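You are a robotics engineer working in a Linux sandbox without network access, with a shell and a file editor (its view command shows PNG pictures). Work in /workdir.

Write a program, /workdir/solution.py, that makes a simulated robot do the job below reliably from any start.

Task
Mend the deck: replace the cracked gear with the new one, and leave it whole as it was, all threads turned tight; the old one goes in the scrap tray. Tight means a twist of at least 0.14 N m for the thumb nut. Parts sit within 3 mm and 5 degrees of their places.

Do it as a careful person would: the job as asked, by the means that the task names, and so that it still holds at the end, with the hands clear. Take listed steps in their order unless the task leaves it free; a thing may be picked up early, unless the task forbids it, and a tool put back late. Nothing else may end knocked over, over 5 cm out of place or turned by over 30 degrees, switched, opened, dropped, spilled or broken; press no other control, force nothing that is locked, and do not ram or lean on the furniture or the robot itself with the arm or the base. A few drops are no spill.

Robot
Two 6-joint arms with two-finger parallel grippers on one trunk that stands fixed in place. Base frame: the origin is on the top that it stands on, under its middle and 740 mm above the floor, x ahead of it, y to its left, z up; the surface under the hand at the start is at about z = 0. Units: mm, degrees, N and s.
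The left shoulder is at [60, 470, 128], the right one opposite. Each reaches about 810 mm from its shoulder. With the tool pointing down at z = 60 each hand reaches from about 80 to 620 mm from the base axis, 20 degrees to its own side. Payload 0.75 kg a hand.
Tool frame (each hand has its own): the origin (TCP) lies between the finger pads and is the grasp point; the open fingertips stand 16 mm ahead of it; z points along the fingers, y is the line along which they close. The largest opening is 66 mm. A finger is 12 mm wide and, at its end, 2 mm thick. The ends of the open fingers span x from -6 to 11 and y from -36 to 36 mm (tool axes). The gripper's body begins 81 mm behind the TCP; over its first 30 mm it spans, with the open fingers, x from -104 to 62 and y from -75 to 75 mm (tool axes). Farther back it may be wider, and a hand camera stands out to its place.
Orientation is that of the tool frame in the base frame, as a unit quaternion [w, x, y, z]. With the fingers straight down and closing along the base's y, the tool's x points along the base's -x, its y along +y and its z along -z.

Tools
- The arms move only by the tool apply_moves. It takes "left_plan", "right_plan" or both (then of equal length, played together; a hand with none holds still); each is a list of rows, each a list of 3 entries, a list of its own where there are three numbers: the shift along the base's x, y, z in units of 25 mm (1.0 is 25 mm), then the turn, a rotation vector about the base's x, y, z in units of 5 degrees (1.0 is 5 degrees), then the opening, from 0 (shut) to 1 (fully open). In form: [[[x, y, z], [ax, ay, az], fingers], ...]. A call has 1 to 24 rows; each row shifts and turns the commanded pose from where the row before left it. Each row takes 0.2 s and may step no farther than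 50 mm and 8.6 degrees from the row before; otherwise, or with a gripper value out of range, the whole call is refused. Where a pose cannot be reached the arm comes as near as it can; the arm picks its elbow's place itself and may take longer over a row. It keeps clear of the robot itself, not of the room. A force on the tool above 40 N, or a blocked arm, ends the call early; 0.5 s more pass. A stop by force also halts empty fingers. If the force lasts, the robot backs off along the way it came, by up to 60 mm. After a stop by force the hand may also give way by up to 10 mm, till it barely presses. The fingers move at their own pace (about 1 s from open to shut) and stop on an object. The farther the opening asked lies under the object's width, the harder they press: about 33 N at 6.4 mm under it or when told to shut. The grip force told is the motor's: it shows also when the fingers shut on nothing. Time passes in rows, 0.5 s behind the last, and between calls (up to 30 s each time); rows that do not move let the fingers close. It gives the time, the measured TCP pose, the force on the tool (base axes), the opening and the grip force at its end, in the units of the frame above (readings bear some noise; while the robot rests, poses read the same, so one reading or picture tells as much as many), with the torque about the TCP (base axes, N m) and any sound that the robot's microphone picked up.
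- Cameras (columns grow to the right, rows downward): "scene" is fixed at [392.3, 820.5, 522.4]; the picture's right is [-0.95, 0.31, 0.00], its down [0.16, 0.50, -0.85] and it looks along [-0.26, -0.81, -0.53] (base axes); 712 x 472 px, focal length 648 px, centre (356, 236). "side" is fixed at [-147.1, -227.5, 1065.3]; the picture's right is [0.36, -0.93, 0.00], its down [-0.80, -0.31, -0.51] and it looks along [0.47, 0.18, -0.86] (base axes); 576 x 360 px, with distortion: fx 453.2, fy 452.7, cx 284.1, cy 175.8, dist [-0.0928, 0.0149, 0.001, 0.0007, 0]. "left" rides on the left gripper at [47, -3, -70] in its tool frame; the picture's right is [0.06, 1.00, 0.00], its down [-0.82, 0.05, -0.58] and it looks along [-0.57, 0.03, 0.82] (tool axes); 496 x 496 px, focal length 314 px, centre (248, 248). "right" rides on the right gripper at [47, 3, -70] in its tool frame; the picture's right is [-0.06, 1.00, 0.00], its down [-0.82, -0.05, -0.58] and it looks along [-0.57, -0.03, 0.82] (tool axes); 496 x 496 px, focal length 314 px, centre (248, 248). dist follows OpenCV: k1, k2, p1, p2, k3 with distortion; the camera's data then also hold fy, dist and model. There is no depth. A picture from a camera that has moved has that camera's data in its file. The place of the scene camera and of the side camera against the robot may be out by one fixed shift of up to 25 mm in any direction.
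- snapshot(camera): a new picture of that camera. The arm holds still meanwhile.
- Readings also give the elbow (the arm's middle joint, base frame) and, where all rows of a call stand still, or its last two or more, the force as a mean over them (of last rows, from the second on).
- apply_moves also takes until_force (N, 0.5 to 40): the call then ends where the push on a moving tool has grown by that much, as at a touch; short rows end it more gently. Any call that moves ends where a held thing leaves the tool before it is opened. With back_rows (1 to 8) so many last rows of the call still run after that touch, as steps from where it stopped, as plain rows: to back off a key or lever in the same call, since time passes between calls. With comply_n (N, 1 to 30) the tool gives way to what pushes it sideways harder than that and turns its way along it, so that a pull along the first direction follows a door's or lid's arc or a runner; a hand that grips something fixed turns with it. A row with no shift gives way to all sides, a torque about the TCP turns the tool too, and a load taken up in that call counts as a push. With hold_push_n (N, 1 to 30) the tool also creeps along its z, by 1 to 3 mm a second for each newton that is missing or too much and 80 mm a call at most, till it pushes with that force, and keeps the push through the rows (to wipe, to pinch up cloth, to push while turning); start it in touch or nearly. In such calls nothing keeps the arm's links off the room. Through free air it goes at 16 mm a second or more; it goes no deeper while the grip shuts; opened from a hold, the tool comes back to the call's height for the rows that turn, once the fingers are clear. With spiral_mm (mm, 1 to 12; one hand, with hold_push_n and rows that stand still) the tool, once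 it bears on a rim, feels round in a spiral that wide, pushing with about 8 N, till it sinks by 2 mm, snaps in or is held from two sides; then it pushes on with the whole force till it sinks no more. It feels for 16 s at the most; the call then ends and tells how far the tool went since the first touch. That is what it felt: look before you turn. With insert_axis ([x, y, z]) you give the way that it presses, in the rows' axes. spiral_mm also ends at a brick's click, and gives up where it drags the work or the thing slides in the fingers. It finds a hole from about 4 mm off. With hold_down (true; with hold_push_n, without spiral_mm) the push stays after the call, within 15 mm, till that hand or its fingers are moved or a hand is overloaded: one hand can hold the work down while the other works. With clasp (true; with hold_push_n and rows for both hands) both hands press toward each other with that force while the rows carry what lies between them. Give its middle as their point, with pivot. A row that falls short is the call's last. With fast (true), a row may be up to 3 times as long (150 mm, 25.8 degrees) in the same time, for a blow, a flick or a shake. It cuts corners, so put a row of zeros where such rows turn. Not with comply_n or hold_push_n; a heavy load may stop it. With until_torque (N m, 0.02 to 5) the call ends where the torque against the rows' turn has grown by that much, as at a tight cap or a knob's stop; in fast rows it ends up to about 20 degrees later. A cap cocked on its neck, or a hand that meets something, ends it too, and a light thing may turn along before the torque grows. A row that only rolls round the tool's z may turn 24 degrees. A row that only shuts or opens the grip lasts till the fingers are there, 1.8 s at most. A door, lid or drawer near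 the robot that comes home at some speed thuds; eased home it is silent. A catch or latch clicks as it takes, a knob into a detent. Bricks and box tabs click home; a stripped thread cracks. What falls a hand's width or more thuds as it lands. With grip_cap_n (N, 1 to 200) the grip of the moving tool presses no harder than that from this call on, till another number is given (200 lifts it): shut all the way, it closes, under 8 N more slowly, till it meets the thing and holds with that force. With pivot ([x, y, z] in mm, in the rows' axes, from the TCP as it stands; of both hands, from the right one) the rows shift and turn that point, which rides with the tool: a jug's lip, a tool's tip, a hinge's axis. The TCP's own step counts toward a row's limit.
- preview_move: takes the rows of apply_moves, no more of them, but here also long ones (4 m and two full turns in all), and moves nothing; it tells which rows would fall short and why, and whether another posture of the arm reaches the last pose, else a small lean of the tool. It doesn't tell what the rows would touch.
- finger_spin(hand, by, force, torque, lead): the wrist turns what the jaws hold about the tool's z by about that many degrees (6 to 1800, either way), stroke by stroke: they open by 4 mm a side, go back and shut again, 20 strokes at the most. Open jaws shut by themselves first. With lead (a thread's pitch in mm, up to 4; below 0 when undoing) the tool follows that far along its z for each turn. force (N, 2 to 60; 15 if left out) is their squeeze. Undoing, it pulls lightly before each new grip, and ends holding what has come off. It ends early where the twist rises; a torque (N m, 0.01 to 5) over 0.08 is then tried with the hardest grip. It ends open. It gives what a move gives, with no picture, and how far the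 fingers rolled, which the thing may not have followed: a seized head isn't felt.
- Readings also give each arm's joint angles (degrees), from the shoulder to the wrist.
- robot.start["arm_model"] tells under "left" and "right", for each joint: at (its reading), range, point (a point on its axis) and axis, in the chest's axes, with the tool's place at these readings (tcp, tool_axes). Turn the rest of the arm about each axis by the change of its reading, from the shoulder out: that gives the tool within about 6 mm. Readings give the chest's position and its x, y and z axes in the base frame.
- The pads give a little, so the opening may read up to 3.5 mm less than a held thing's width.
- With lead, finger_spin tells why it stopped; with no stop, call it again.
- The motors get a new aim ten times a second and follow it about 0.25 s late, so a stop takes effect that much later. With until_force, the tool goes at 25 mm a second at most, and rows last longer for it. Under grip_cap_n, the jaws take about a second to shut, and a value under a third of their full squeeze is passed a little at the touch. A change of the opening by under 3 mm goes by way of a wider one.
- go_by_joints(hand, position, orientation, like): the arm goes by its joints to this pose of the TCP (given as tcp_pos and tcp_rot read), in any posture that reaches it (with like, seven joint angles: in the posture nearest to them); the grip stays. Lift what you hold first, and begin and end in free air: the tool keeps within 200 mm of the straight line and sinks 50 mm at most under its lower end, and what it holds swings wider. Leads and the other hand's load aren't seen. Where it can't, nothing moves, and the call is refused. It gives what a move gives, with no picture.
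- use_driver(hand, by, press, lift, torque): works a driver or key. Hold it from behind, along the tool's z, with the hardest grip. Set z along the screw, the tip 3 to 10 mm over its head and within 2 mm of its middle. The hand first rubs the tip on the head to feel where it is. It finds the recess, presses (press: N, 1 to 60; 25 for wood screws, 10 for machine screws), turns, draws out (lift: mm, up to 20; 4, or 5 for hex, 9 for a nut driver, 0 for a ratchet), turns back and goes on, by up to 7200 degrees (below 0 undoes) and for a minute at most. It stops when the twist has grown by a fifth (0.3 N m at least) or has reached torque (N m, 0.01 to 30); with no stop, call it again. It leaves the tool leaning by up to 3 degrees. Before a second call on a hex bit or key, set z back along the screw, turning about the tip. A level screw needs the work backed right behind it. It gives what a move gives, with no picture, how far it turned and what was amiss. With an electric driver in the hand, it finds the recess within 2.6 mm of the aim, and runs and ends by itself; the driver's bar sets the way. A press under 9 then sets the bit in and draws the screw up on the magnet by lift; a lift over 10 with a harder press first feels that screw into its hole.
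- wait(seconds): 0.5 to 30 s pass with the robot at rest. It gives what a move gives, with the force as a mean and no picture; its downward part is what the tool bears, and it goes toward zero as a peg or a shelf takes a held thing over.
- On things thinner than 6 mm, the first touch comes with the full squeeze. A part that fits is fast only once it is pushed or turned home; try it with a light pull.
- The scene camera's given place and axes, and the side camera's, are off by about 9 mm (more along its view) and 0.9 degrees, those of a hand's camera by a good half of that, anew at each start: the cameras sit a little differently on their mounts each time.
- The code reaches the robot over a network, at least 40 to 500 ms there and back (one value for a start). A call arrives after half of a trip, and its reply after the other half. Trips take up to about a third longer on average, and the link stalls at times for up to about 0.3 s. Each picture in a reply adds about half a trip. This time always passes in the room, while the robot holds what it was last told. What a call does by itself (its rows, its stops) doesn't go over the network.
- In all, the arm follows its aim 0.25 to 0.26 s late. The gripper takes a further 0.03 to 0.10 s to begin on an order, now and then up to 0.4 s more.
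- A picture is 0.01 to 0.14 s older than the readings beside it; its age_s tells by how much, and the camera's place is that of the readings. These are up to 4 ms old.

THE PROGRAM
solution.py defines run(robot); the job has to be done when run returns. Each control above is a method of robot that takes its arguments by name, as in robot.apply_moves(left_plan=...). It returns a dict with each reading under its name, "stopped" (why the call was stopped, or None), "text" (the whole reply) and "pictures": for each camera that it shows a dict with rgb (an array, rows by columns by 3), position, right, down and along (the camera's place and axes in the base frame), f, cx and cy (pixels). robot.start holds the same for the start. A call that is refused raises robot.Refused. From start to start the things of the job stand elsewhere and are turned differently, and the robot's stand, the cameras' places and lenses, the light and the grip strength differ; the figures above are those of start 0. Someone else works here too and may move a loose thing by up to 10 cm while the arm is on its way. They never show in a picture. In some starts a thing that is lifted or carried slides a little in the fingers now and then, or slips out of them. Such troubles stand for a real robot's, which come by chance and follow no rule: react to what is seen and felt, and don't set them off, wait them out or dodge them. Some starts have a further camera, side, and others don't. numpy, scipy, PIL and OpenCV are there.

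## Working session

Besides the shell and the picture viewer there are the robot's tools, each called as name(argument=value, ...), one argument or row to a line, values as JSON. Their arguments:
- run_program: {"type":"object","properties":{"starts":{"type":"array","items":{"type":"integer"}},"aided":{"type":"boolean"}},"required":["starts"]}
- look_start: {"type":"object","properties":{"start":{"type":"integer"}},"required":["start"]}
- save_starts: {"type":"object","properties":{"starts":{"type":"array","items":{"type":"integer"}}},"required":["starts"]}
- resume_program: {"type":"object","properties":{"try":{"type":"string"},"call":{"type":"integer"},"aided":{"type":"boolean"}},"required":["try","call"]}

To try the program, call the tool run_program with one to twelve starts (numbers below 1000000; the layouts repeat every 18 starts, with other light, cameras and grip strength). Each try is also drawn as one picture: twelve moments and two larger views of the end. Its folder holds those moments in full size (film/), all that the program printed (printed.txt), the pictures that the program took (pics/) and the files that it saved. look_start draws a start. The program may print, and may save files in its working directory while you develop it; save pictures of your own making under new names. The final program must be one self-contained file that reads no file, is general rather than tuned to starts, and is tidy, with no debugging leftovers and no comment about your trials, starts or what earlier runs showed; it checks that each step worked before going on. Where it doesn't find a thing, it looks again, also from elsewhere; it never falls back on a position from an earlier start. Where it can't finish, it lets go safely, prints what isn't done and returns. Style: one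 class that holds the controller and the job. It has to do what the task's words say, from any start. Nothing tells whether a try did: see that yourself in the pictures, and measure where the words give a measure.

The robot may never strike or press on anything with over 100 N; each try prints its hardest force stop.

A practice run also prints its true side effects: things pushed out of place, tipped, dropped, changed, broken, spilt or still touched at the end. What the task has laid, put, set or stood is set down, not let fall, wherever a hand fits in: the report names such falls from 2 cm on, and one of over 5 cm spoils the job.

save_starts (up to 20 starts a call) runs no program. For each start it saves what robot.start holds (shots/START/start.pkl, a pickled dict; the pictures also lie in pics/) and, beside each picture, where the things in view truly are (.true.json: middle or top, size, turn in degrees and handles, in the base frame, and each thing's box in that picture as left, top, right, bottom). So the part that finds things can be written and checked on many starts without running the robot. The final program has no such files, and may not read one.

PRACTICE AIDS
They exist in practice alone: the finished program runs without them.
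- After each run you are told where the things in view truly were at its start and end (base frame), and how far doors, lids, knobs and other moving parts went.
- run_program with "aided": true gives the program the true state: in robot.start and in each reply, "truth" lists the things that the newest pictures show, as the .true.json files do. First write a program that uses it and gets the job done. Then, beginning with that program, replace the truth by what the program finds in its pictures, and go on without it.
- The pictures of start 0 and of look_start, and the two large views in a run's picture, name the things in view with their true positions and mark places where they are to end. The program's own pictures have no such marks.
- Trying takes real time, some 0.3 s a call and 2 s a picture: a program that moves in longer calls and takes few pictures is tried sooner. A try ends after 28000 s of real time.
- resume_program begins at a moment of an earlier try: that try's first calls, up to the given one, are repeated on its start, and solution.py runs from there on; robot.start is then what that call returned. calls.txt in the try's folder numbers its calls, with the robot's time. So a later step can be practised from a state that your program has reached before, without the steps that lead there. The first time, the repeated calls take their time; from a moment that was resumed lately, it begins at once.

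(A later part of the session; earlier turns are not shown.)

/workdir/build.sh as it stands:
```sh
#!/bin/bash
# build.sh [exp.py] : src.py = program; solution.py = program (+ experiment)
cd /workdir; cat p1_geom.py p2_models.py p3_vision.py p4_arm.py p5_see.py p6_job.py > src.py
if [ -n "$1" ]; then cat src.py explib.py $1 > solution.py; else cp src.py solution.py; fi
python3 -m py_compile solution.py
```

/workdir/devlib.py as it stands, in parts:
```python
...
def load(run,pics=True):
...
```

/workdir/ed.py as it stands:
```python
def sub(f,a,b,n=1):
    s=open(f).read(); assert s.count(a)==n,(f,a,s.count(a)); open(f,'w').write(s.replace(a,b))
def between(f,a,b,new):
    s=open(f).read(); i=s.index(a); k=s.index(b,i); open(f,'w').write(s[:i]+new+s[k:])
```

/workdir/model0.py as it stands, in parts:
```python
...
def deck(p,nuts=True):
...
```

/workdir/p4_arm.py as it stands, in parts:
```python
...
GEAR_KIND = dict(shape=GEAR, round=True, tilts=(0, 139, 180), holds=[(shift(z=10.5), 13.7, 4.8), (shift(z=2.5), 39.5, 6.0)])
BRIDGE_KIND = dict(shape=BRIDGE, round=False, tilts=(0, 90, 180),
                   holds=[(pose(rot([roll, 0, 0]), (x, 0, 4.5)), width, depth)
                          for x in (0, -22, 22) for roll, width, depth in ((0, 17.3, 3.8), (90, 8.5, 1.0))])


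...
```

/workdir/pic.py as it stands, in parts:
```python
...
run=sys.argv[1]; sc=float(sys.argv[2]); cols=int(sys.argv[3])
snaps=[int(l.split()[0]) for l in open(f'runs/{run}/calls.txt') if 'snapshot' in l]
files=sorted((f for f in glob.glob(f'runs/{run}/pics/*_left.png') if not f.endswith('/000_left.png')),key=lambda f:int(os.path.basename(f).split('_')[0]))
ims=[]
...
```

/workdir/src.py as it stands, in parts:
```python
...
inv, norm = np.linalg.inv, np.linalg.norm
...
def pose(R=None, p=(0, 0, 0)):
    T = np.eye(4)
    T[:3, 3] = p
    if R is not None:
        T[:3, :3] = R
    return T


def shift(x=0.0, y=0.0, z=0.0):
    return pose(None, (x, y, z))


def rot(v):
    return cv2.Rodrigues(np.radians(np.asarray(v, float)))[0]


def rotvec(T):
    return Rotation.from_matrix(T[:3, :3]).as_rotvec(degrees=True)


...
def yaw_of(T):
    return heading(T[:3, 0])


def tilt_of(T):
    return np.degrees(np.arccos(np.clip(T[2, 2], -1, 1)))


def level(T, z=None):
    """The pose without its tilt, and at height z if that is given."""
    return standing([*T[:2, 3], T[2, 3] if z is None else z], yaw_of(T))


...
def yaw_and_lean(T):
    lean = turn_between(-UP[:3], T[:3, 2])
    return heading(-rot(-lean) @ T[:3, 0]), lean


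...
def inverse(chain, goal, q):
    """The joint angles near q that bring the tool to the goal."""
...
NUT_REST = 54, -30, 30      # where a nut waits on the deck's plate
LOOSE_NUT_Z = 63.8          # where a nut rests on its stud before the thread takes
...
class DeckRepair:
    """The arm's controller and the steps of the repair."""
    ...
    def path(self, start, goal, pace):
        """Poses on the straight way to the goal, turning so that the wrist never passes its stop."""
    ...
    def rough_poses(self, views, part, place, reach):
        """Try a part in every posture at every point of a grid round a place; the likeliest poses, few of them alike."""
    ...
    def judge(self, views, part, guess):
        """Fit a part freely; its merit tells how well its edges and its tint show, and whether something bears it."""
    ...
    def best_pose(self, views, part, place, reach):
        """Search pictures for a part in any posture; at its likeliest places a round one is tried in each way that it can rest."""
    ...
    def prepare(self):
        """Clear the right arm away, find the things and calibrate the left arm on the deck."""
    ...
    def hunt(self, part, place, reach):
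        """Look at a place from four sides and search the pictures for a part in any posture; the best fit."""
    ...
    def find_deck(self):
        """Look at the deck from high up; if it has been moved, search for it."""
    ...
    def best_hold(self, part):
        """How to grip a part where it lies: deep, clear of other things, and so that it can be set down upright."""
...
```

View /tmp/m.png

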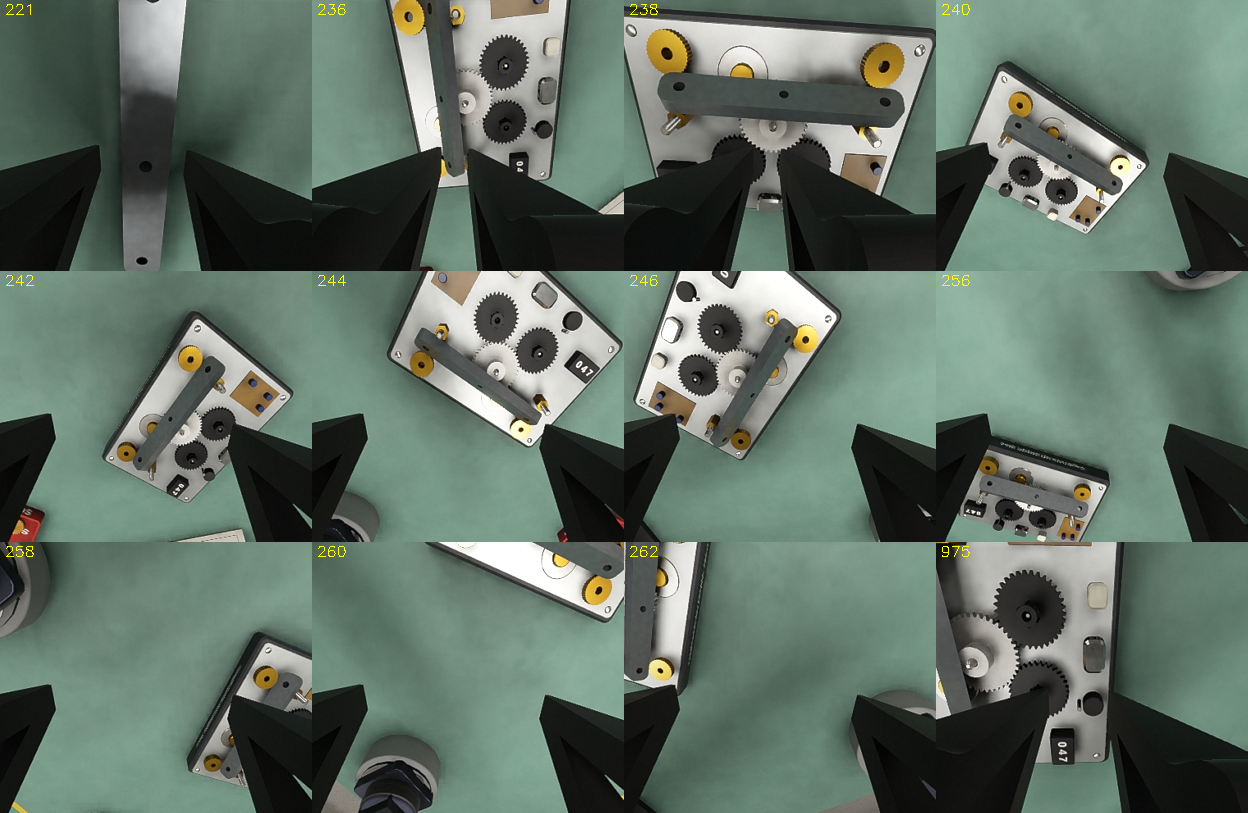

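```bash
cd /workdir; cat exp16.py; sed -n 1,58p p5_see.py; sed -n 195,266p p3_vision.py; grep -n "TINT" p2_models.py; cat dbg.py devlib.py
```

```text
def run(robot):
    j=DeckRepair(Logged(robot)); rng=np.random.default_rng(int(abs(sum(robot.start['left_tcp_pos'])*10+robot.start['pictures']['left']['rgb'].sum()%1000)))
    todo=set(map(tuple,rng.permutation([(0,0),(1,1),(2,0),(3,1),(4,1),(0,1),(2,1)])[:3])); log('forced',todo); _carry=DeckRepair.carry
    def carry(j,goal):
        key=([p is j.held for p in j.parts].index(True),int(getattr(j,'done',0)>=5))
        if key in todo:
            todo.remove(key); way=norm(goal[:2,3]-j.tool[:2,3]); h=STUD_TOP+4+min(way/6,24)+max(T[2,3]-j.lowest(T) for T in (j.tool,goal))
            P=j.way_over(goal,h,h,np.clip(way/5,8,25)); st=j.steps_along(P)[0]; k=int(rng.integers(max(1,len(st)//3),len(st)+1)) 
            rows=[r for s in st[:k-1] for r in j.rows(s)]; j.opening=j.width+8; rows+=[r for s in st[k-1:k+1] for r in j.rows(s)]+j.rows(STILL)*2
            log('FORCED DROP',j.held.name); j.slack=np.zeros(6); j.play(rows)
        _carry(j,goal)
    DeckRepair.carry=carry; j.run()
    # ------------------------------------------------------------ seeing

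    def look(self):
        """A picture of the hand's camera, with the joint angles and the camera's true pose."""
        picture = self.robot.snapshot(camera=self.side)["pictures"][self.side]
        view = make_view(picture)
        self.q = view.q = inverse(self.chain, camera_pose(picture) @ inv(self.given_mount), self.q)
        view.opening = float(self.read("gripper_width"))
        self.place_view(view)
        return view

    def place_view(self, view):
        tool = forward(self.chain, view.q + self.offsets)[0]
        view.camera = tool @ self.mount
        view.hidden = view.fingers = finger_shadow(view, tool)
        if self.held:
            view.hidden = view.fingers | shape_shadow(view, tool @ self.in_hand, self.held.shape, 6)

    def measure_mount(self, view):
        """Fit the fingers' outline; gives the camera's pose on the hand and the fit's quality."""
        view = changed(view, camera=np.eye(4), hidden=np.zeros_like(view.hidden))
        rows = finger_edges(view.opening)
        rows[:, :3], rows[:, 3:6] = apply(inv(self.given_mount), rows[:, :3]), rows[:, 3:6] @ self.given_mount[:3, :3]
        guesses = shifts(range(-12, 13), range(-12, 13), range(-26, 27, 2))
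        found = fit([view], guesses[contrast(view, rows, guesses, 3).argmax()], lambda eye: rows, (8, 6, 3, 2), (0.4, 0.4, 0.4, 4, 4, 8))
        return self.given_mount @ inv(found.pose), found.quality

    def learn_mat(self, views):
        tints = np.vstack([chroma(view.image)[~view.hidden & (view.image[..., 1] > 50)][::7] for view in views])
        self.mat = np.median(tints[(tints[:, 0] < -0.12) & (tints[:, 1] < 0)], axis=0)

    def is_mat(self, image):
        return (norm(chroma(image) - self.mat, axis=-1) < 0.11) & (image[..., 1] > 30)

    def has_tint(self, image, tint):
        tints = chroma(image) - self.mat
        return ((tints > tint[0]) & (tints < tint[1])).all(-1)

    def map_bench(self, view):
        """Which cells of the map this picture shows, and which of them as bare mat."""
        image, seen = from_above(view, MAP_X, MAP_Y, 0)
        return seen, seen & self.is_mat(image)

    def note_bench(self, view, around):
        """Bring the map up to date near a place."""
        seen, mat = self.map_bench(view)
        self.clear = np.where(seen & (norm(MAP - around[:2, 3], axis=2) < 80), mat, self.clear)

    def deck_shape(self):
        return DECK + [solid for part in self.parts if part.fitted for solid in moved(part.shape, part.seat[0, 3], part.seat[2, 3])]

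    def seek_deck(self, view):
        """Search a whole picture for the deck; the best fit, or None."""
        xs, ys = (view.camera[k, 3] + np.arange(-450, 451, 3.0) for k in (0, 1))
        image, seen = from_above(view, xs, ys, PLATE_Z)
        mat = self.is_mat(image) & seen
        if mat.sum() < 500:
            return None
    """How deep these points lie in the bench or in one of the things (poses and shapes); below zero in free air."""
    depth = -points[..., 2]
    for T, shape in things:
        own = apply(inv(T), points)
        for solid in shape:
            near = (own[..., 2] < solid.z1 + 12) & (norm(own[..., :2] - solid.centre, axis=-1) < solid.size + 12) & solid.opaque
            x, y, z = own[near].T
            depth[near] = np.maximum(depth[near], np.min([-outside(solid, 0, np.c_[x, y]), z - min(solid.z0, solid.z1 - 8), solid.z1 - z], axis=0))
    return depth


def points_in(shape, levels, step=4.0):
    """A grid of points in each prism of a shape, at these shares of its height."""
    grid = square_grid(64, step).reshape(-1, 2)
    return np.array([(*point, solid.z0 + level * (solid.z1 - solid.z0)) for solid in shape if solid.opaque
                     for point in grid[outside(solid, 0, grid) < -1.5] for level in levels])


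def surface_of(shape):
    return np.vstack([points_in(shape, (0, 1)), *(corners_of(solid) for solid in shape)])


def middle_of(shape):
    """The pose of the middle of a shape's main body."""
    return shift(z=(shape[0].z0 + shape[0].z1) / 2)


def round_turns(tilts):
    """The ways in which a round part may lie at these tilts, closely spaced."""
    return [rot(tilt * unit(way)) for tilt in tilts
            for way in np.linspace(0, 360, max(1, round(24 * np.sin(np.radians(tilt)))), endpoint=False)]


def all_turns(part):
    """The ways in which a part may lie, closely spaced."""
    if part.round:
        return round_turns(range(0, 181, 15))
    return [rot([0, 0, yaw]) @ rot([0, pitch, 0]) @ rot([roll, 0, 0])
            for yaw in range(0, 180, 3) for pitch in range(-48, 49, 8) for roll in (0, 90)]


def at_rest(part, T):
    """The nearest pose in which a part can lie on a level floor by itself."""
    up, middle = T[2, :3], shift(*(T @ middle_of(part.shape))[:3, 3])
    way = heading(up) if part.round else np.copysign(90, up[1])
    own = max((rot(tilt * unit(way + 90))[:, 2] for tilt in part.tilts), key=lambda own: own @ up)
    return middle @ pose(rot(turn_between(T[:3, :3] @ own, UP[:3]))) @ inv(middle) @ T


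def edge_volumes(image):
    """For a picture laid on a stack of level planes, how clearly each point lies on an edge of each of twelve headings."""
    along_x, along_y = np.gradient(image, axis=(0, 1))
    slopes = np.array([norm(along_x * float(way[1]) - along_y * float(way[0]), axis=-1) for way in map(unit, range(0, 180, 15))])
    clearness = slopes / (slopes + 6)
    return clearness - 0.6 * np.roll(clearness, 6, axis=0)


def chroma(image):
    return np.log((image[..., ::2] + 4) / (image[..., 1:2] + 4))


def from_above(view, xs, ys, z):
    """The picture laid on a level plane (rows along x, columns along y), and where it shows that plane."""
    points = np.dstack([*np.meshgrid(xs, ys, indexing="ij"), np.full((len(xs), len(ys)), z)])
    pixels = project(view, points)
    return sample(view.image, pixels), in_sight(view, pixels) & ((points - view.camera[:3, 3]) @ view.camera[:3, 2] > 20)


def clearance(free):
    """For each cell of a map, how many mm it lies from the nearest one that isn't free."""
    return cv2.distanceTransform(np.pad(free, 1).astype(np.uint8), cv2.DIST_L2, 5)[1:-1, 1:-1] * CELL

11:NEUTRAL_TINT = (0.12, -0.03), (0.34, 0.25)
12:YELLOW_TINT = (0.2, -2.0), (0.8, -0.15)
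13:RED_TINT = (0.6, -0.3), (3.0, 0.3)
import src,pickle,glob,re; from src import *; from replay import *
def state(run,name):
    R,j,V=views(run,src); vars(j).update(pickle.load(open(sorted(glob.glob(f'/workdir/runs/{run}*/state_{name}.pkl'))[0],'rb')))
    for p in j.parts: p.shape={'thumb nut':NUT,'bridge':BRIDGE,'cracked gear':GEAR,'new gear':GEAR,'scrap tray':TRAY}[p.name]
    return R,j,{v.i:v for v in V}
def overlay(v,M,shape,im=None,k=2):
    if im is None: im=cv2.resize((255*(v.image.clip(0,255)/255)**.8).astype(np.uint8)[...,::-1],None,fx=k,fy=k,interpolation=cv2.INTER_CUBIC)
    m=find_edges(v,M,shape_edges(shape,apply(inv(M),v.camera[:3,3])),2); P=apply(M,m[:,:3]); px=project(v,P); miss=(P*m[:,3:6]).sum(1)-m[:,6]
    for p,e,ww,ro in zip(px,miss,m[:,7]/m[:,8],m[:,9]): ok=abs(e)<max(1,ro/2); cv2.circle(im,tuple(((p+.5)*k-.5).round().astype(int)),2 if k>1.5 else 1,(0,255,0) if ok and ww>.5 else (0,255,255) if ok and ww>0 else (0,0,255),-1)
    return im
def grid(ims,cols,scale=1,out='/tmp/m.png'):
    while len(ims)%cols: ims.append(ims[0]*0)
    im=np.vstack([np.hstack(ims[i:i+cols]) for i in range(0,len(ims),cols)]); cv2.imwrite(out,cv2.resize(im,None,fx=scale,fy=scale,interpolation=cv2.INTER_AREA))
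import numpy as np, time, pickle
from scipy.spatial.transform import Rotation as Rot
np.set_printoptions(precision=2,suppress=True,linewidth=200)
def q2R(q): return Rot.from_quat([q[1],q[2],q[3],q[0]]).as_matrix()
def down(yaw,pitch=0):
    return Rot.from_euler('z',yaw,degrees=True).as_matrix()@Rot.from_euler('y',pitch,degrees=True).as_matrix()@np.diag([-1.,1,-1])
class Arm:
    def __init__(s,robot,side):
        s.robot=robot; s.side=side; r=s.r=robot.start
        s.p=np.array(r[side+'_tcp_pos']); s.R=q2R(r[side+'_tcp_rot']); s.g=r[side+'_gripper_width']/66 if r[side+'_gripper_width']<65 else 1.0
    def rep(s,tag=''):
        r=s.r;a=s.side
        e=Rot.from_matrix(q2R(r[a+'_tcp_rot'])@s.R.T).as_rotvec(degrees=True)
        print(tag,a[0],'t',r['time'],'cmd',np.round(s.p,1),'err',np.round(np.array(r[a+'_tcp_pos'])-s.p,1),np.round(e,1),'F',r[a+'_wrist_force'],r[a+'_wrist_torque'],'w',r[a+'_gripper_width'],r[a+'_grasp_force'],r['stopped'])
    def go(s,p=None,R=None,g=None,step=25,tail=0,quiet=False,**kw):
        if g is not None: s.g=g
        p=s.p if p is None else np.array(p,float); R=s.R if R is None else R
        d=p-s.p; w=Rot.from_matrix(R@s.R.T).as_rotvec(degrees=True)
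        n=int(max(1,np.ceil(np.linalg.norm(d)/step),np.ceil(np.linalg.norm(w)/8)))
        rows=[[list(d/n/25),list(w/n/5),s.g]]*n+[[[0,0,0],[0,0,0],s.g]]*tail
        for i in range(0,len(rows),24):
            s.r=s.robot.apply_moves(**{s.side+'_plan':rows[i:i+24]},**kw)
            if s.r['stopped']: break
        s.p=p; s.R=R
        if not quiet: s.rep()
        return s.r
    def snap(s):
        return s.robot.snapshot(camera=s.side)

class Logged:
    """records calls and replies to log.pkl"""
    def __init__(s,robot):
        s._r=robot; s.start=robot.start; s.Refused=robot.Refused; s.log=[]; s.count=0; s.last_truth=[]; s.f=open('log.pkl','wb'); s._add('start',{},robot.start)
    def _add(s,n,kw,r):
        import cv2
        r=dict(r); r['pictures']={c:dict(p,rgb=cv2.imencode('.png',p['rgb'])[1]) for c,p in (r.get('pictures') or {}).items()}
        pickle.dump((n,kw,r),s.f); s.f.flush()
    def note(s,**kw): s._add('note',kw,{})
    def __getattr__(s,n):
        f=getattr(s._r,n)
        def g(**kw):
            s.count+=1; r=f(**kw); s._add(n,kw,r); s.last_truth=r.get('truth') or s.last_truth; return r
        return g
def load(run,pics=True):
    import cv2,glob
    d=sorted(glob.glob(f"/workdir/runs/{run}*"))[0]; out=[]
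    with open(d+'/log.pkl','rb') as f:
        while True:
            try: e=pickle.load(f)
            except EOFError: break
            if pics:
                for p in e[2]['pictures'].values(): p['rgb']=cv2.imdecode(p['rgb'],1)
            out.append(e)
    return out
class Kin:
    def __init__(s,start,side):
        m=start['arm_model'][side]; k=[0,1,3,4,5,6]; c=np.array(start['chest position'])
        s.at=np.array(m['at'])[k]; s.pt=np.array(m['point'])[k]+c; s.ax=np.array(m['axis'])[k]; s.ax/=np.linalg.norm(s.ax,axis=1)[:,None]
        s.tcp=np.array(m['tcp'])+c; s.R0=Rot.from_matrix(np.array(m['tool_axes']).T).as_matrix()
    def fk(s,q,jac=False):
        R=np.eye(3); t=np.zeros(3); A=[];P=[]
        for j in range(6):
            A.append(R@s.ax[j]); P.append(R@s.pt[j]+t)
            Rj=Rot.from_rotvec(s.ax[j]*np.radians(q[j]-s.at[j])).as_matrix()
            t=t+R@(s.pt[j]-Rj@s.pt[j]); R=R@Rj
        p=R@s.tcp+t
        if jac:
            A=np.array(A); return p,R@s.R0,np.vstack([np.cross(A,p-np.array(P)).T*np.pi/180,A.T])
        return p,R@s.R0
    def ik(s,p,R,q):
        q=np.array(q,float)
        for i in range(30):
            a,B,J=s.fk(q,True); e=np.r_[p-a,Rot.from_matrix(R@B.T).as_rotvec(degrees=True)]
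            if np.abs(e).max()<1e-4: break
            d=np.linalg.solve(J.T@J+1e-6*np.eye(6),J.T@e); q+=d*min(1,20/np.abs(d).max())
        return q
def joints(r,side): return np.array(r[side+'_joint angles'])[[0,1,3,4,5,6]]
```

save_starts(
  starts=[137],
)

```text
shots/137: start.pkl, pics/000_scene.true.json, pics/000_right.true.json, pics/000_left.true.json, pics/000_side.true.json
```

```bash
cd /workdir && ls runs/047_start137/pics | sed -n 1,14p | tr '\n' ' '; cat runs/047_start137/pics/$(ls runs/047_start137/pics | grep left.json | sed -n 3p); echo; sed -n 1,194p p3_vision.py; grep -n "def camera_pose" -A4 p1_geom.py; sed -n 56,90p p2_models.py
```

```text
000_left.json 000_left.png 000_right.json 000_right.png 000_scene.json 000_scene.png 000_side.json 000_side.png 002_left.json 002_left.png 004_left.json 004_left.png 007_left.json 007_left.png {"position": [124.3, 401.1, 388.4], "right": [0.6577, 0.7532, 0.0091], "down": [0.6203, -0.5485, 0.5607], "along": [0.4273, -0.3632, -0.8279], "f": 313.8, "cx": 248.0, "cy": 248.0, "age_s": 0.041}
# ---------------------------------------------------------------- fitting shapes to pictures

def camera_pose(picture):
    axes = np.array([picture["right"], picture["down"], picture["along"]]).T
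    return pose(Rotation.from_matrix(axes).as_matrix(), picture["position"])


def make_view(picture):
    rgb = picture["rgb"]
    return SimpleNamespace(image=cv2.GaussianBlur(rgb.astype(np.float32), (0, 0), 0.7), f=picture["f"],
                           centre=np.array([picture["cx"], picture["cy"]]) - 0.5)


def project(view, points):
    seen = apply(inv(view.camera), points)
    return seen[..., :2] / np.maximum(seen[..., 2:], 1) * view.f + view.centre


def sample(image, pixels):
    pixels = pixels.astype(np.float32)
    return cv2.remap(image, pixels[..., 0], pixels[..., 1], cv2.INTER_LINEAR, borderMode=cv2.BORDER_REPLICATE)


def in_sight(view, pixels):
    size = np.array(view.hidden.shape[::-1])
    at = np.clip(pixels.round().astype(int), 0, size - 1)
    return ((pixels > 3) & (pixels < size - 4)).all(-1) & ~view.hidden[at[..., 1], at[..., 0]]


def hidden_by(solid, eye, points):
    """Which points lie behind this prism as seen from the eye."""
    planes = np.vstack([np.c_[solid.normal, 0 * solid.offset], [[0, 0, 1], [0, 0, -1]]])
    room = np.r_[solid.offset + 1, solid.z1, -solid.z0] - planes @ eye
    run = (points - eye) @ planes.T
    t = room / np.where(run == 0, 1e-9, run)
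    return np.where(run < 0, t, 0).max(1) < np.minimum(np.where(run >= 0, t, 1).min(1), 0.998)


def edge_rows(points, along, tone, length, weight=1.0, teeth=0.0, owner=0):
    """Samples of edges: rows of point, tangent, tone, length, weight, depth of teeth and the prism's number."""
    rows = np.zeros((len(points), 13))
    rows[:, :3], rows[:, 3:3 + along.shape[-1]], rows[:, 6:9], rows[:, 9], rows[:, 10:] = points, along, tone, length, (weight, teeth, owner)
    return rows


def shape_edges(shape, eye):
    """The samples of a shape's edges that the eye sees."""
    rows = []
    for k, solid in enumerate(shape):
        faces, (rim, crease, foot) = solid.normal @ eye[:2] > solid.offset, solid.tones
        above, below = eye[2] > solid.z1, eye[2] < solid.z0
        for tone, chosen, z in ((rim, faces != above, solid.z1), (crease, faces & above, solid.z1),
                                (foot, faces != below, solid.z0), (crease, faces & below, solid.z0)):
            if tone is not None:
                rows.append(edge_rows(np.c_[solid.middle, 0 * faces + z][chosen], solid.along[chosen], tone, solid.length[chosen],
                                      solid.weight, solid.teeth, k))
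        if foot is not None and solid.opaque:
            for corner in solid.corners[faces != np.roll(faces, 1)]:
                heights = np.arange(solid.z0 + 1.5, solid.z1 - 1, 2.5)
                rows.append(edge_rows([(*corner, z) for z in heights], UP[:3], ANY, 2.5, solid.weight, solid.teeth / 2, k))
    rows = np.vstack(rows)
    for k, solid in enumerate(shape):
        if solid.opaque:
            rows = rows[(rows[:, 12] == k) | ~hidden_by(solid, eye, rows[:, :3])]
    return rows


def finger_edges(opening):
    rows = []
    for side in (1, -1):
        for a, b, count in FINGER_EDGES:
            a, b = ((np.array(end) + [0, opening / 2, 0]) * [1, side, 1] for end in (a, b))
            rows.append(edge_rows(np.linspace(a, b, count + 2)[1:-1], side * (b - a) / norm(b - a), DARK, 1.0))
    return np.vstack(rows)


def edge_slope(change, tone):
    return np.where(tone.any(-1), (change * tone).sum(-1), 0.7 * norm(change, axis=-1))


def find_edges(view, T, rows, reach):
    """Seek each sample's edge across its course, up to reach pixels away.

    Gives rows of the sample's point, the plane in which its edge lies (scaled to pixels),
    the edge's strength, the sample's weight and the half depth of its teeth in pixels.
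    """
    pixels = project(view, apply(T, rows[:, :3]))
    along = 10 * (project(view, apply(T, rows[:, :3] + 0.1 * rows[:, 3:6])) - pixels)
    zoom = view.f / apply(inv(view.camera) @ T, rows[:, :3])[:, 2]
    scale = norm(along, axis=1)
    seen = in_sight(view, pixels) & (scale > 0.3 * zoom) & (zoom > 0)
    if not seen.any():
        return np.zeros((0, 10))
    rows, pixels, along, zoom, scale = rows[seen], pixels[seen], along[seen] / scale[seen, None], zoom[seen], scale[seen]
    across, rough = np.c_[-along[:, 1], along[:, 0]], zoom * rows[:, 11] / 2
    steps = np.arange(-reach - 0.5, reach + 0.51, 0.5)
    line = pixels[:, None] + steps[:, None] * across[:, None]
    spread = (np.clip(0.4 * scale * rows[:, 9], 0.5, 5)[:, None] * along)[:, None]
    width = (np.maximum(rough, 0.5)[:, None] * across)[:, None]
    change = sum(sample(view.image, line + k * spread - width) - sample(view.image, line + k * spread + width)
                 for k in (-1, -0.5, 0, 0.5, 1)) / 5
    slope, toothed = edge_slope(change, rows[:, None, 6:9]), (rows[:, 11] > 2) & ~rows[:, 6:9].any(1)
    if toothed.any():   # teeth also show as a ripple along the edge
        ripple = np.std([sample(view.image, (line + k * spread)[toothed]) for k in (-1, -0.5, 0, 0.5, 1)], axis=0)
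        slope[toothed] += 2 * ripple.mean(-1)
    before, here, after, steps = slope[:, :-2], slope[:, 1:-1], slope[:, 2:], steps[1:-1]
    peak = (here >= before) & (here > after) & (here > 2)
    score = peak * np.sqrt(np.abs(here)) * np.exp(-(steps / reach) ** 2)
    best = np.arange(len(rows)), score.argmax(1)
    bend = np.minimum(before[best] - 2 * here[best] + after[best], -1e-6)
    offset = steps[best[1]] + np.clip(0.25 * (before[best] - after[best]) / bend, -0.5, 0.5)
    normal = zoom[:, None] * np.c_[across, -(((pixels - view.centre) * across).sum(1) + offset) / view.f] @ view.camera[:3, :3].T
    strength = rows[:, 10] * peak[best] * np.clip(here[best] / 10, 0, 1)
    return np.c_[rows[:, :3], normal, normal @ view.camera[:3, 3], strength, rows[:, 10], rough]


def contrast(view, rows, poses, blur):
    """How clearly the blurred picture shows these edges under each of many poses, from 0 to 1."""
    image = cv2.GaussianBlur(view.image, (0, 0), blur)
    pixels, ahead = (project(view, points @ poses[:, :3, :3].transpose(0, 2, 1) + poses[:, None, :3, 3])
                     for points in (rows[:, :3], rows[:, :3] + rows[:, 3:6]))
    across = (ahead - pixels)[..., ::-1] * [-blur, blur] / np.maximum(norm(ahead - pixels, axis=2, keepdims=True), 1e-3)
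    slope = edge_slope(sample(image, pixels - across) - sample(image, pixels + across), rows[:, 6:9])
    weight = in_sight(view, pixels) * rows[:, 10]
    return (slope / (np.abs(slope) + 20) * weight).sum(1) / np.maximum(weight.sum(1), rows[:, 10].sum() / 3)


def fit(views, T, edges, reaches, spread, frame=None):
    """Fit a pose to the pictures, starting from T.

    edges gives the samples for an eye; spread is how far the pose may turn and shift in a frame, or else in its own.
    """
    own = np.eye(4) if frame is None else inv(frame) @ T
    R, lever = own[:3, :3], np.radians(np.cross(own[:3, 3], own[:3, :3].T).T)
    scaled = np.block([[R, 0 * R], [lever, R]]) / np.c_[list(spread)]
    start, prior = T, scaled.T @ scaled
    for reach in reaches:
        marks = np.vstack([find_edges(view, T, edges(apply(inv(T), view.camera[:3, 3])), reach) for view in views])
        if len(marks) < 8:
            return SimpleNamespace(pose=start, quality=0.0, count=0, error=np.asarray(spread, float))
        points, normal, (offset, strength, weight, rough) = marks[:, :3], marks[:, 3:6], marks[:, 6:].T
        tolerance = np.maximum(max(0.4, reach / 4), rough / 4)
        for _ in range(4):
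            miss = (apply(T, points) * normal).sum(1) - offset
            pull = normal @ T[:3, :3]
            J = np.c_[np.radians(np.cross(points, pull)), pull]
            trust = strength / (1 + (miss / tolerance) ** 2) ** 2 / tolerance ** 2
            away = inv(start) @ T
            stiffness = J.T @ (J * trust[:, None]) + prior
            T = T @ nudge(-np.linalg.solve(stiffness, J.T @ (trust * miss) + prior @ np.r_[rotvec(away), away[:3, 3]]))
    count = strength[np.abs(miss) < np.maximum(1, rough / 2)].sum()
    return SimpleNamespace(pose=T, quality=count / weight.sum(), count=count, error=np.sqrt(np.diag(inv(stiffness))))


def fit_shape(views, T, shape, reaches, spread, frame=None):
    return fit(views, T, lambda eye: shape_edges(shape, eye), reaches, spread, frame)


def finger_shadow(view, tool):
    """The pixels that the fingers cover."""
    mask = np.zeros(view.image.shape[:2], np.uint8)
    for side in (1, -1):
        outline = (np.array(FINGER_OUTLINE) + [0, view.opening / 2, 0]) * [1, side, 1]
        cv2.fillPoly(mask, [project(view, apply(tool, outline)).round().astype(np.int32)], 1)
    return cv2.dilate(mask, np.ones((7, 7), np.uint8)) > 0


def corners_of(solid):
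    return np.vstack([np.c_[solid.corners, np.full(len(solid.corners), z)] for z in (solid.z0, solid.z1)])


def shape_shadow(view, T, shape, margin):
    """The pixels that a shape covers, and so many more round them."""
    mask = np.zeros(view.image.shape[:2], np.uint8)
    for solid in shape:
        cv2.fillConvexPoly(mask, cv2.convexHull(project(view, apply(T, corners_of(solid))).round().astype(np.int32)), 1)
    return cv2.dilate(mask, np.ones((2 * margin + 1, 2 * margin + 1), np.uint8)) > 0


def outside(solid, yaw, points):
    """How far these points of a level plane lie outside a prism that is turned by yaw."""
    return (points @ (solid.normal @ rot([0, 0, yaw])[:2, :2].T).T - solid.offset).max(-1)


def square_grid(reach, step):
    return np.dstack(np.meshgrid(*[np.arange(-int(reach / step), int(reach / step) + 1) * step] * 2, indexing="ij"))


def share(mask, zone):
    """For each cell, the share of a zone around it that lies in the mask."""
    return cv2.filter2D(mask.astype(np.float32), -1, (zone / zone.sum()).astype(np.float32), borderType=cv2.BORDER_CONSTANT)


def depth_in(things, points):

# The deck's frame: origin on the bench under the gear's shaft, x along the bridge, y toward the reels.
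STUD_X = 52.0
PLATE_Z, GEAR_Z, BRIDGE_Z, NUT_Z = 28.9, 33.0, 50.0, 59.0
SHAFT_TOP, STUD_TOP = 54.0, 67.0
DECK = [
    prism(slab(-81.1, 81.1, -43.9, 72.15, 4, (36, 26)), 27, PLATE_Z, LIGHT, LIGHT),     # plate
    prism(slab(-85.2, 85.2, -48.0, 76.2, 6, (24, 18)), 2, 24.1, DARK),                  # case
    prism(slab(-75.9, -48.35, 22.4, 59.85, 0.05, (7, 9)), PLATE_Z, 30.6, WARM, WARM),   # circuit board
    prism(slab(51.5, 73.7, 34.4, 49.8, 0.05, (6, 4)), PLATE_Z, 40.45, DARK),            # counter
    prism(ring(30, 62.05, 6.2, 12), 31, 38.9, DARK),                                    # pinch roller
    prism(slab(-9, 9, 56, 68, 3, (1, 1)), PLATE_Z, 39),                                 # heads
    prism(slab(-32, -20, 57, 67, 3, (1, 1)), PLATE_Z, 38),
    prism(ring(18, -21, 5.75, 16), 31, 37.1, WARM),                                     # motor and its pulley
    prism(ring(18, -21, 13, 12), PLATE_Z, 30.5),
    *(prism(ring(x, 30.1, 15.95, 32), 33, 37.5, DARK, weight=0.2, teeth=2.3) for x in (-21.25, 21.25)),
    *(prism(ring(x, 30.1, 4.5, 8), 37.5, 49) for x in (-21.25, 21.25)),                 # reels
    *(prism(ring(x, y, 3.5, 8), PLATE_Z, 39) for x, y in ((-55, 52), (-69, 29), (-69, 52))),
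    *(prism(ring(x, 0, 5, 8), PLATE_Z, BRIDGE_Z) for x in (-STUD_X, STUD_X)),           # pillars
    *(prism(ring(x, 0, 2.5, 8), BRIDGE_Z, STUD_TOP) for x in (-STUD_X, STUD_X)),        # studs
    prism(ring(0, 0, 2, 8), PLATE_Z, SHAFT_TOP),                                        # shaft
]
NUT = [prism(ring(0, 0, 9.8, 32), 3.5, 12, ANY, ANY, ANY, teeth=0.8), prism(ring(0, 0, 5.6, 16), 0, 3.5, ANY, ANY, ANY, weight=0.6),
       hole(0, 2.6, 6, 12), hole(0, 3.4, 0, 3)]
BRIDGE = [prism(slab(-62, 62, -9, 9, 6, (20, 1)), 0, 9, ANY, None, ANY), hole(0, 2.3, 0, 9), hole(-STUD_X, 2.8, 0, 9), hole(STUD_X, 2.8, 0, 9)]
GEAR = [prism(ring(0, 0, 20.1, 40), 0, 5, ANY, None, ANY, teeth=2.3), prism(ring(0, 0, 7.5, 16), 5, 16, ANY, None, ANY, weight=0.5),
        hole(0, 2.2, 0, 16)]
TRAY = [prism(slab(-40, 40, -50, 50, 5, (14, 18)), 0, 20, RED)]
TRAY_FLOOR = 4.0
TRAY_WALLS = [prism(slab(*sides, 0.05, (1, 1)), 0, height) for *sides, height in (
    (-40, 40, -50, 50, TRAY_FLOOR), (-40, -36, -50, 50, 20), (36, 40, -50, 50, 20), (-40, 40, -50, -46, 20), (-40, 40, 46, 50, 20))]

FULL_OPENING = 66.0
TIP_AHEAD, PAD_X = 15.8, 2.0    # in the tool's frame: the z of the fingertips, and the x of the pads' middle
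```

```bash
cd /workdir && cat > off137.py <<'EOF'
# rebuilds the state of the failed try 047_start137 from its pictures; saves s137.pkl (state + hunt views)
from dbg import *
import json, os
run = 'runs/047_start137'
snaps = [int(l.split()[0]) for l in open(f'{run}/calls.txt') if 'snapshot' in l]
files = sorted((f for f in glob.glob(f'{run}/pics/*_left.png') if not f.endswith('/000_left.png')), key=lambda f: int(os.path.basename(f).split('_')[0]))
def picture(call):
    f = files[snaps.index(call)]
    return dict(json.load(open(f[:-3] + 'json')), rgb=cv2.imread(f)[..., ::-1].copy())
class Fake:
    start = pickle.load(open('shots/137/start.pkl', 'rb')); todo = list(snaps)
    def snapshot(s, camera): return {'pictures': {'left': picture(s.todo.pop(0))}}
class Off(DeckRepair):
    def follow(j, poses):
        for T in poses: j.q = inverse(j.chain, T, j.q + j.offsets) - j.offsets
R = Fake(); j = Off(R); j.prepare(); print('deck', j.deck[:3, 3], yaw_of(j.deck), 'offsets', j.offsets, 'next', R.todo[0])
j.bridge.fitted = j.old_gear.fitted = False; j.new_gear.fitted = True; j.new_gear.pose = None
for n in j.nuts: n.fitted = False; n.seat[2, 3] = LOOSE_NUT_Z; n.pose = level(j.deck @ shift(np.sign(n.seat[0, 3]) * NUT_REST[0], NUT_REST[1], 30))
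j.reading = dict(j.reading, left_gripper_width=10)
R.todo = [236]; j.find_deck(); print('deck', j.deck[:3, 3], yaw_of(j.deck))
j.reading = dict(j.reading, left_gripper_width=65.9)
R.todo = [240, 242, 244, 246]; keep = {}
_bp = DeckRepair.best_pose
def bp(j, views, part, place, reach): keep.update(views=views, place=place); return _bp(j, views, part, place, reach)
Off.best_pose = bp
f = j.hunt(j.bridge, j.deck[:3, 3], 90)
print('merit', f.merit, 'quality', f.quality, (inv(j.deck) @ f.pose @ shift(z=4.5))[:3, 3], rotvec(inv(j.deck) @ f.pose), len(keep['views']))
pickle.dump(({k: v for k, v in vars(j).items() if k != 'robot'}, keep), open('s137.pkl', 'wb'))
for roll in (-60, -45, -30, -15, 0, 15, 30, 45, 60, 90):
    g = j.deck @ shift(-4.5, -13.5, 48) @ pose(rot([roll, 0, 0])) @ shift(z=-4.5)
    r = j.judge(keep['views'], j.bridge, g); T = inv(j.deck) @ r.pose
    print(roll, 'merit %.2f q %.2f' % (r.merit, r.quality), (T @ shift(z=4.5))[:3, 3], rotvec(T))
EOF
time python3 off137.py
```

```text
deck [261.11 145.63   0.  ] -48.42027062632053 offsets [-0.    0.05 -0.23 -0.5  -1.64 -0.02] next 24
deck [259.08 149.37   0.  ] -49.13602046044736
merit 0.1344029538248926 quality 0.39060388565063475 [ -4.32 -11.61  42.22] [  -0.     -0.   -179.95] 4
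-60 merit 0.13 q 0.41 [ -4.61 -12.41  48.71] [-64.55  -0.27  -1.02]
-45 merit 0.28 q 0.45 [ -4.63 -13.37  48.89] [-16.75   0.21  -0.17]
-30 merit 0.24 q 0.52 [ -4.6  -12.85  47.07] [-0.   -0.   -0.74]
-15 merit 0.26 q 0.54 [ -4.63 -13.01  47.42] [ 0.   -0.   -0.57]
0 merit 0.24 q 0.52 [ -4.63 -13.1   47.65] [ 0.    0.   -0.42]
15 merit 0.19 q 0.47 [ -4.52 -13.61  48.96] [ 0.   -0.   -0.61]
30 merit 0.80 q 0.97 [ -4.62 -12.92  47.24] [56.21 -1.05 -0.3 ]
45 merit 0.80 q 0.97 [ -4.62 -12.92  47.24] [56.23 -1.05 -0.3 ]
60 merit 0.80 q 0.97 [ -4.62 -12.92  47.24] [56.24 -1.05 -0.3 ]
90 merit 0.08 q 0.25 [ -4.72 -13.45  47.77] [90.  -0.1 -0.1]
real	0m40.756s
user	0m37.895s
sys	0m3.002s
```

```bash
cd /workdir && python3 - <<'EOF'
from ed import sub
sub('p3_vision.py', "for pitch in range(-48, 49, 8) for roll in (0, 90)]", "for pitch in range(-48, 49, 8) for roll in (-45, 0, 45, 90)]")
sub('p4_arm.py', """                   holds=[(pose(rot([roll, 0, 0]), (x, 0, 4.5)), width, depth)
                          for x in (0, -22, 22) for roll, width, depth in ((0, 17.3, 3.8), (90, 8.5, 1.0))])
""", """                   holds=[(pose(rot([roll, 0, 0]), (x, 0, 4.5)), width, depth)
                          for ways in (BY_FACES, BY_CORNERS) for x in (0, -22, 22) for roll, width, depth in ways])
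""")
sub('p4_arm.py', """BRIDGE_KIND = dict(""", """BY_FACES, BY_CORNERS = [(0, 17.3, 3.8), (90, 8.5, 1.0)], [(-26.6, 18.8, 4.0), (26.6, 18.8, 4.0)]   # roll, width and depth
BRIDGE_KIND = dict(""")
EOF
./build.sh; cat > t137.py <<'EOF'
from dbg import *
import time
state, keep = pickle.load(open('s137.pkl', 'rb'))
class R: start = None
j = DeckRepair(R); new = {p.name: p for p in j.parts}; vars(j).update(state)
for p in j.parts:
    for k, v in vars(new[p.name]).items():
        if k in ('shape', 'tint', 'grip_z', 'width', 'holds', 'tilts'): setattr(p, k, v)
t = time.time(); P = j.rough_poses(keep['views'], j.bridge, keep['place'], 90); print('rough %.1f s' % (time.time() - t))
for g in P[:8]:
    r = j.judge(keep['views'], j.bridge, g); T = inv(j.deck) @ r.pose
    print((inv(j.deck) @ g @ shift(z=4.5))[:3, 3], 'tilt %.0f' % tilt_of(g), 'merit %.2f q %.2f' % (r.merit, r.quality), (T @ shift(z=4.5))[:3, 3], 'tilt %.0f' % tilt_of(T))
t = time.time(); f = j.best_pose(keep['views'], j.bridge, keep['place'], 90); print('best %.2f %.1f s' % (f.merit, time.time() - t))
j.bridge.pose = f.pose; j.can_reach = lambda T: True
t = time.time(); h = j.best_hold(j.bridge); print('hold cost %.1f w %.1f' % (h.cost, h.width), (inv(j.deck) @ h.tool)[:3, 3], yaw_and_lean(inv(j.deck) @ h.tool), '%.1f s' % (time.time() - t))
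EOF
python3 t137.py
```

```text
rough 45.1 s
[ -4.83 -11.69  45.  ] tilt 45 merit 0.80 q 0.97 [ -4.62 -12.92  47.24] tilt 56
[ 20.39 -46.73  24.  ] tilt 90 merit -0.42 q 0.43 [ 20.95 -47.51  22.78] tilt 80
[ -1.07 -44.03   0.  ] tilt 90 merit -0.81 q 0.40 [ -1.55 -43.36   4.36] tilt 90
[-13.7   -6.66  48.  ] tilt 90 merit -0.05 q 0.26 [-13.24  -7.14  47.71] tilt 92
[-22.33 -44.15   0.  ] tilt 90 merit -0.81 q 0.41 [-22.21 -43.11   2.92] tilt 90
[ 1.92 -6.95 51.  ] tilt 90 merit -0.10 q 0.31 [ 1.75 -6.7  52.24] tilt 90
[  6.09 -44.93  30.  ] tilt 90 merit -0.40 q 0.30 [  5.91 -45.48  31.02] tilt 85
[ -9.53 -44.64  27.  ] tilt 90 merit -0.37 q 0.34 [ -9.86 -44.52  27.69] tilt 90
best 0.80 41.5 s
hold cost 37.3 w 18.8 [ -4.65 -19.25  58.36] (np.float64(-0.30634468908916535), array([29.63, -0.16,  0.  ])) 0.2 s
```

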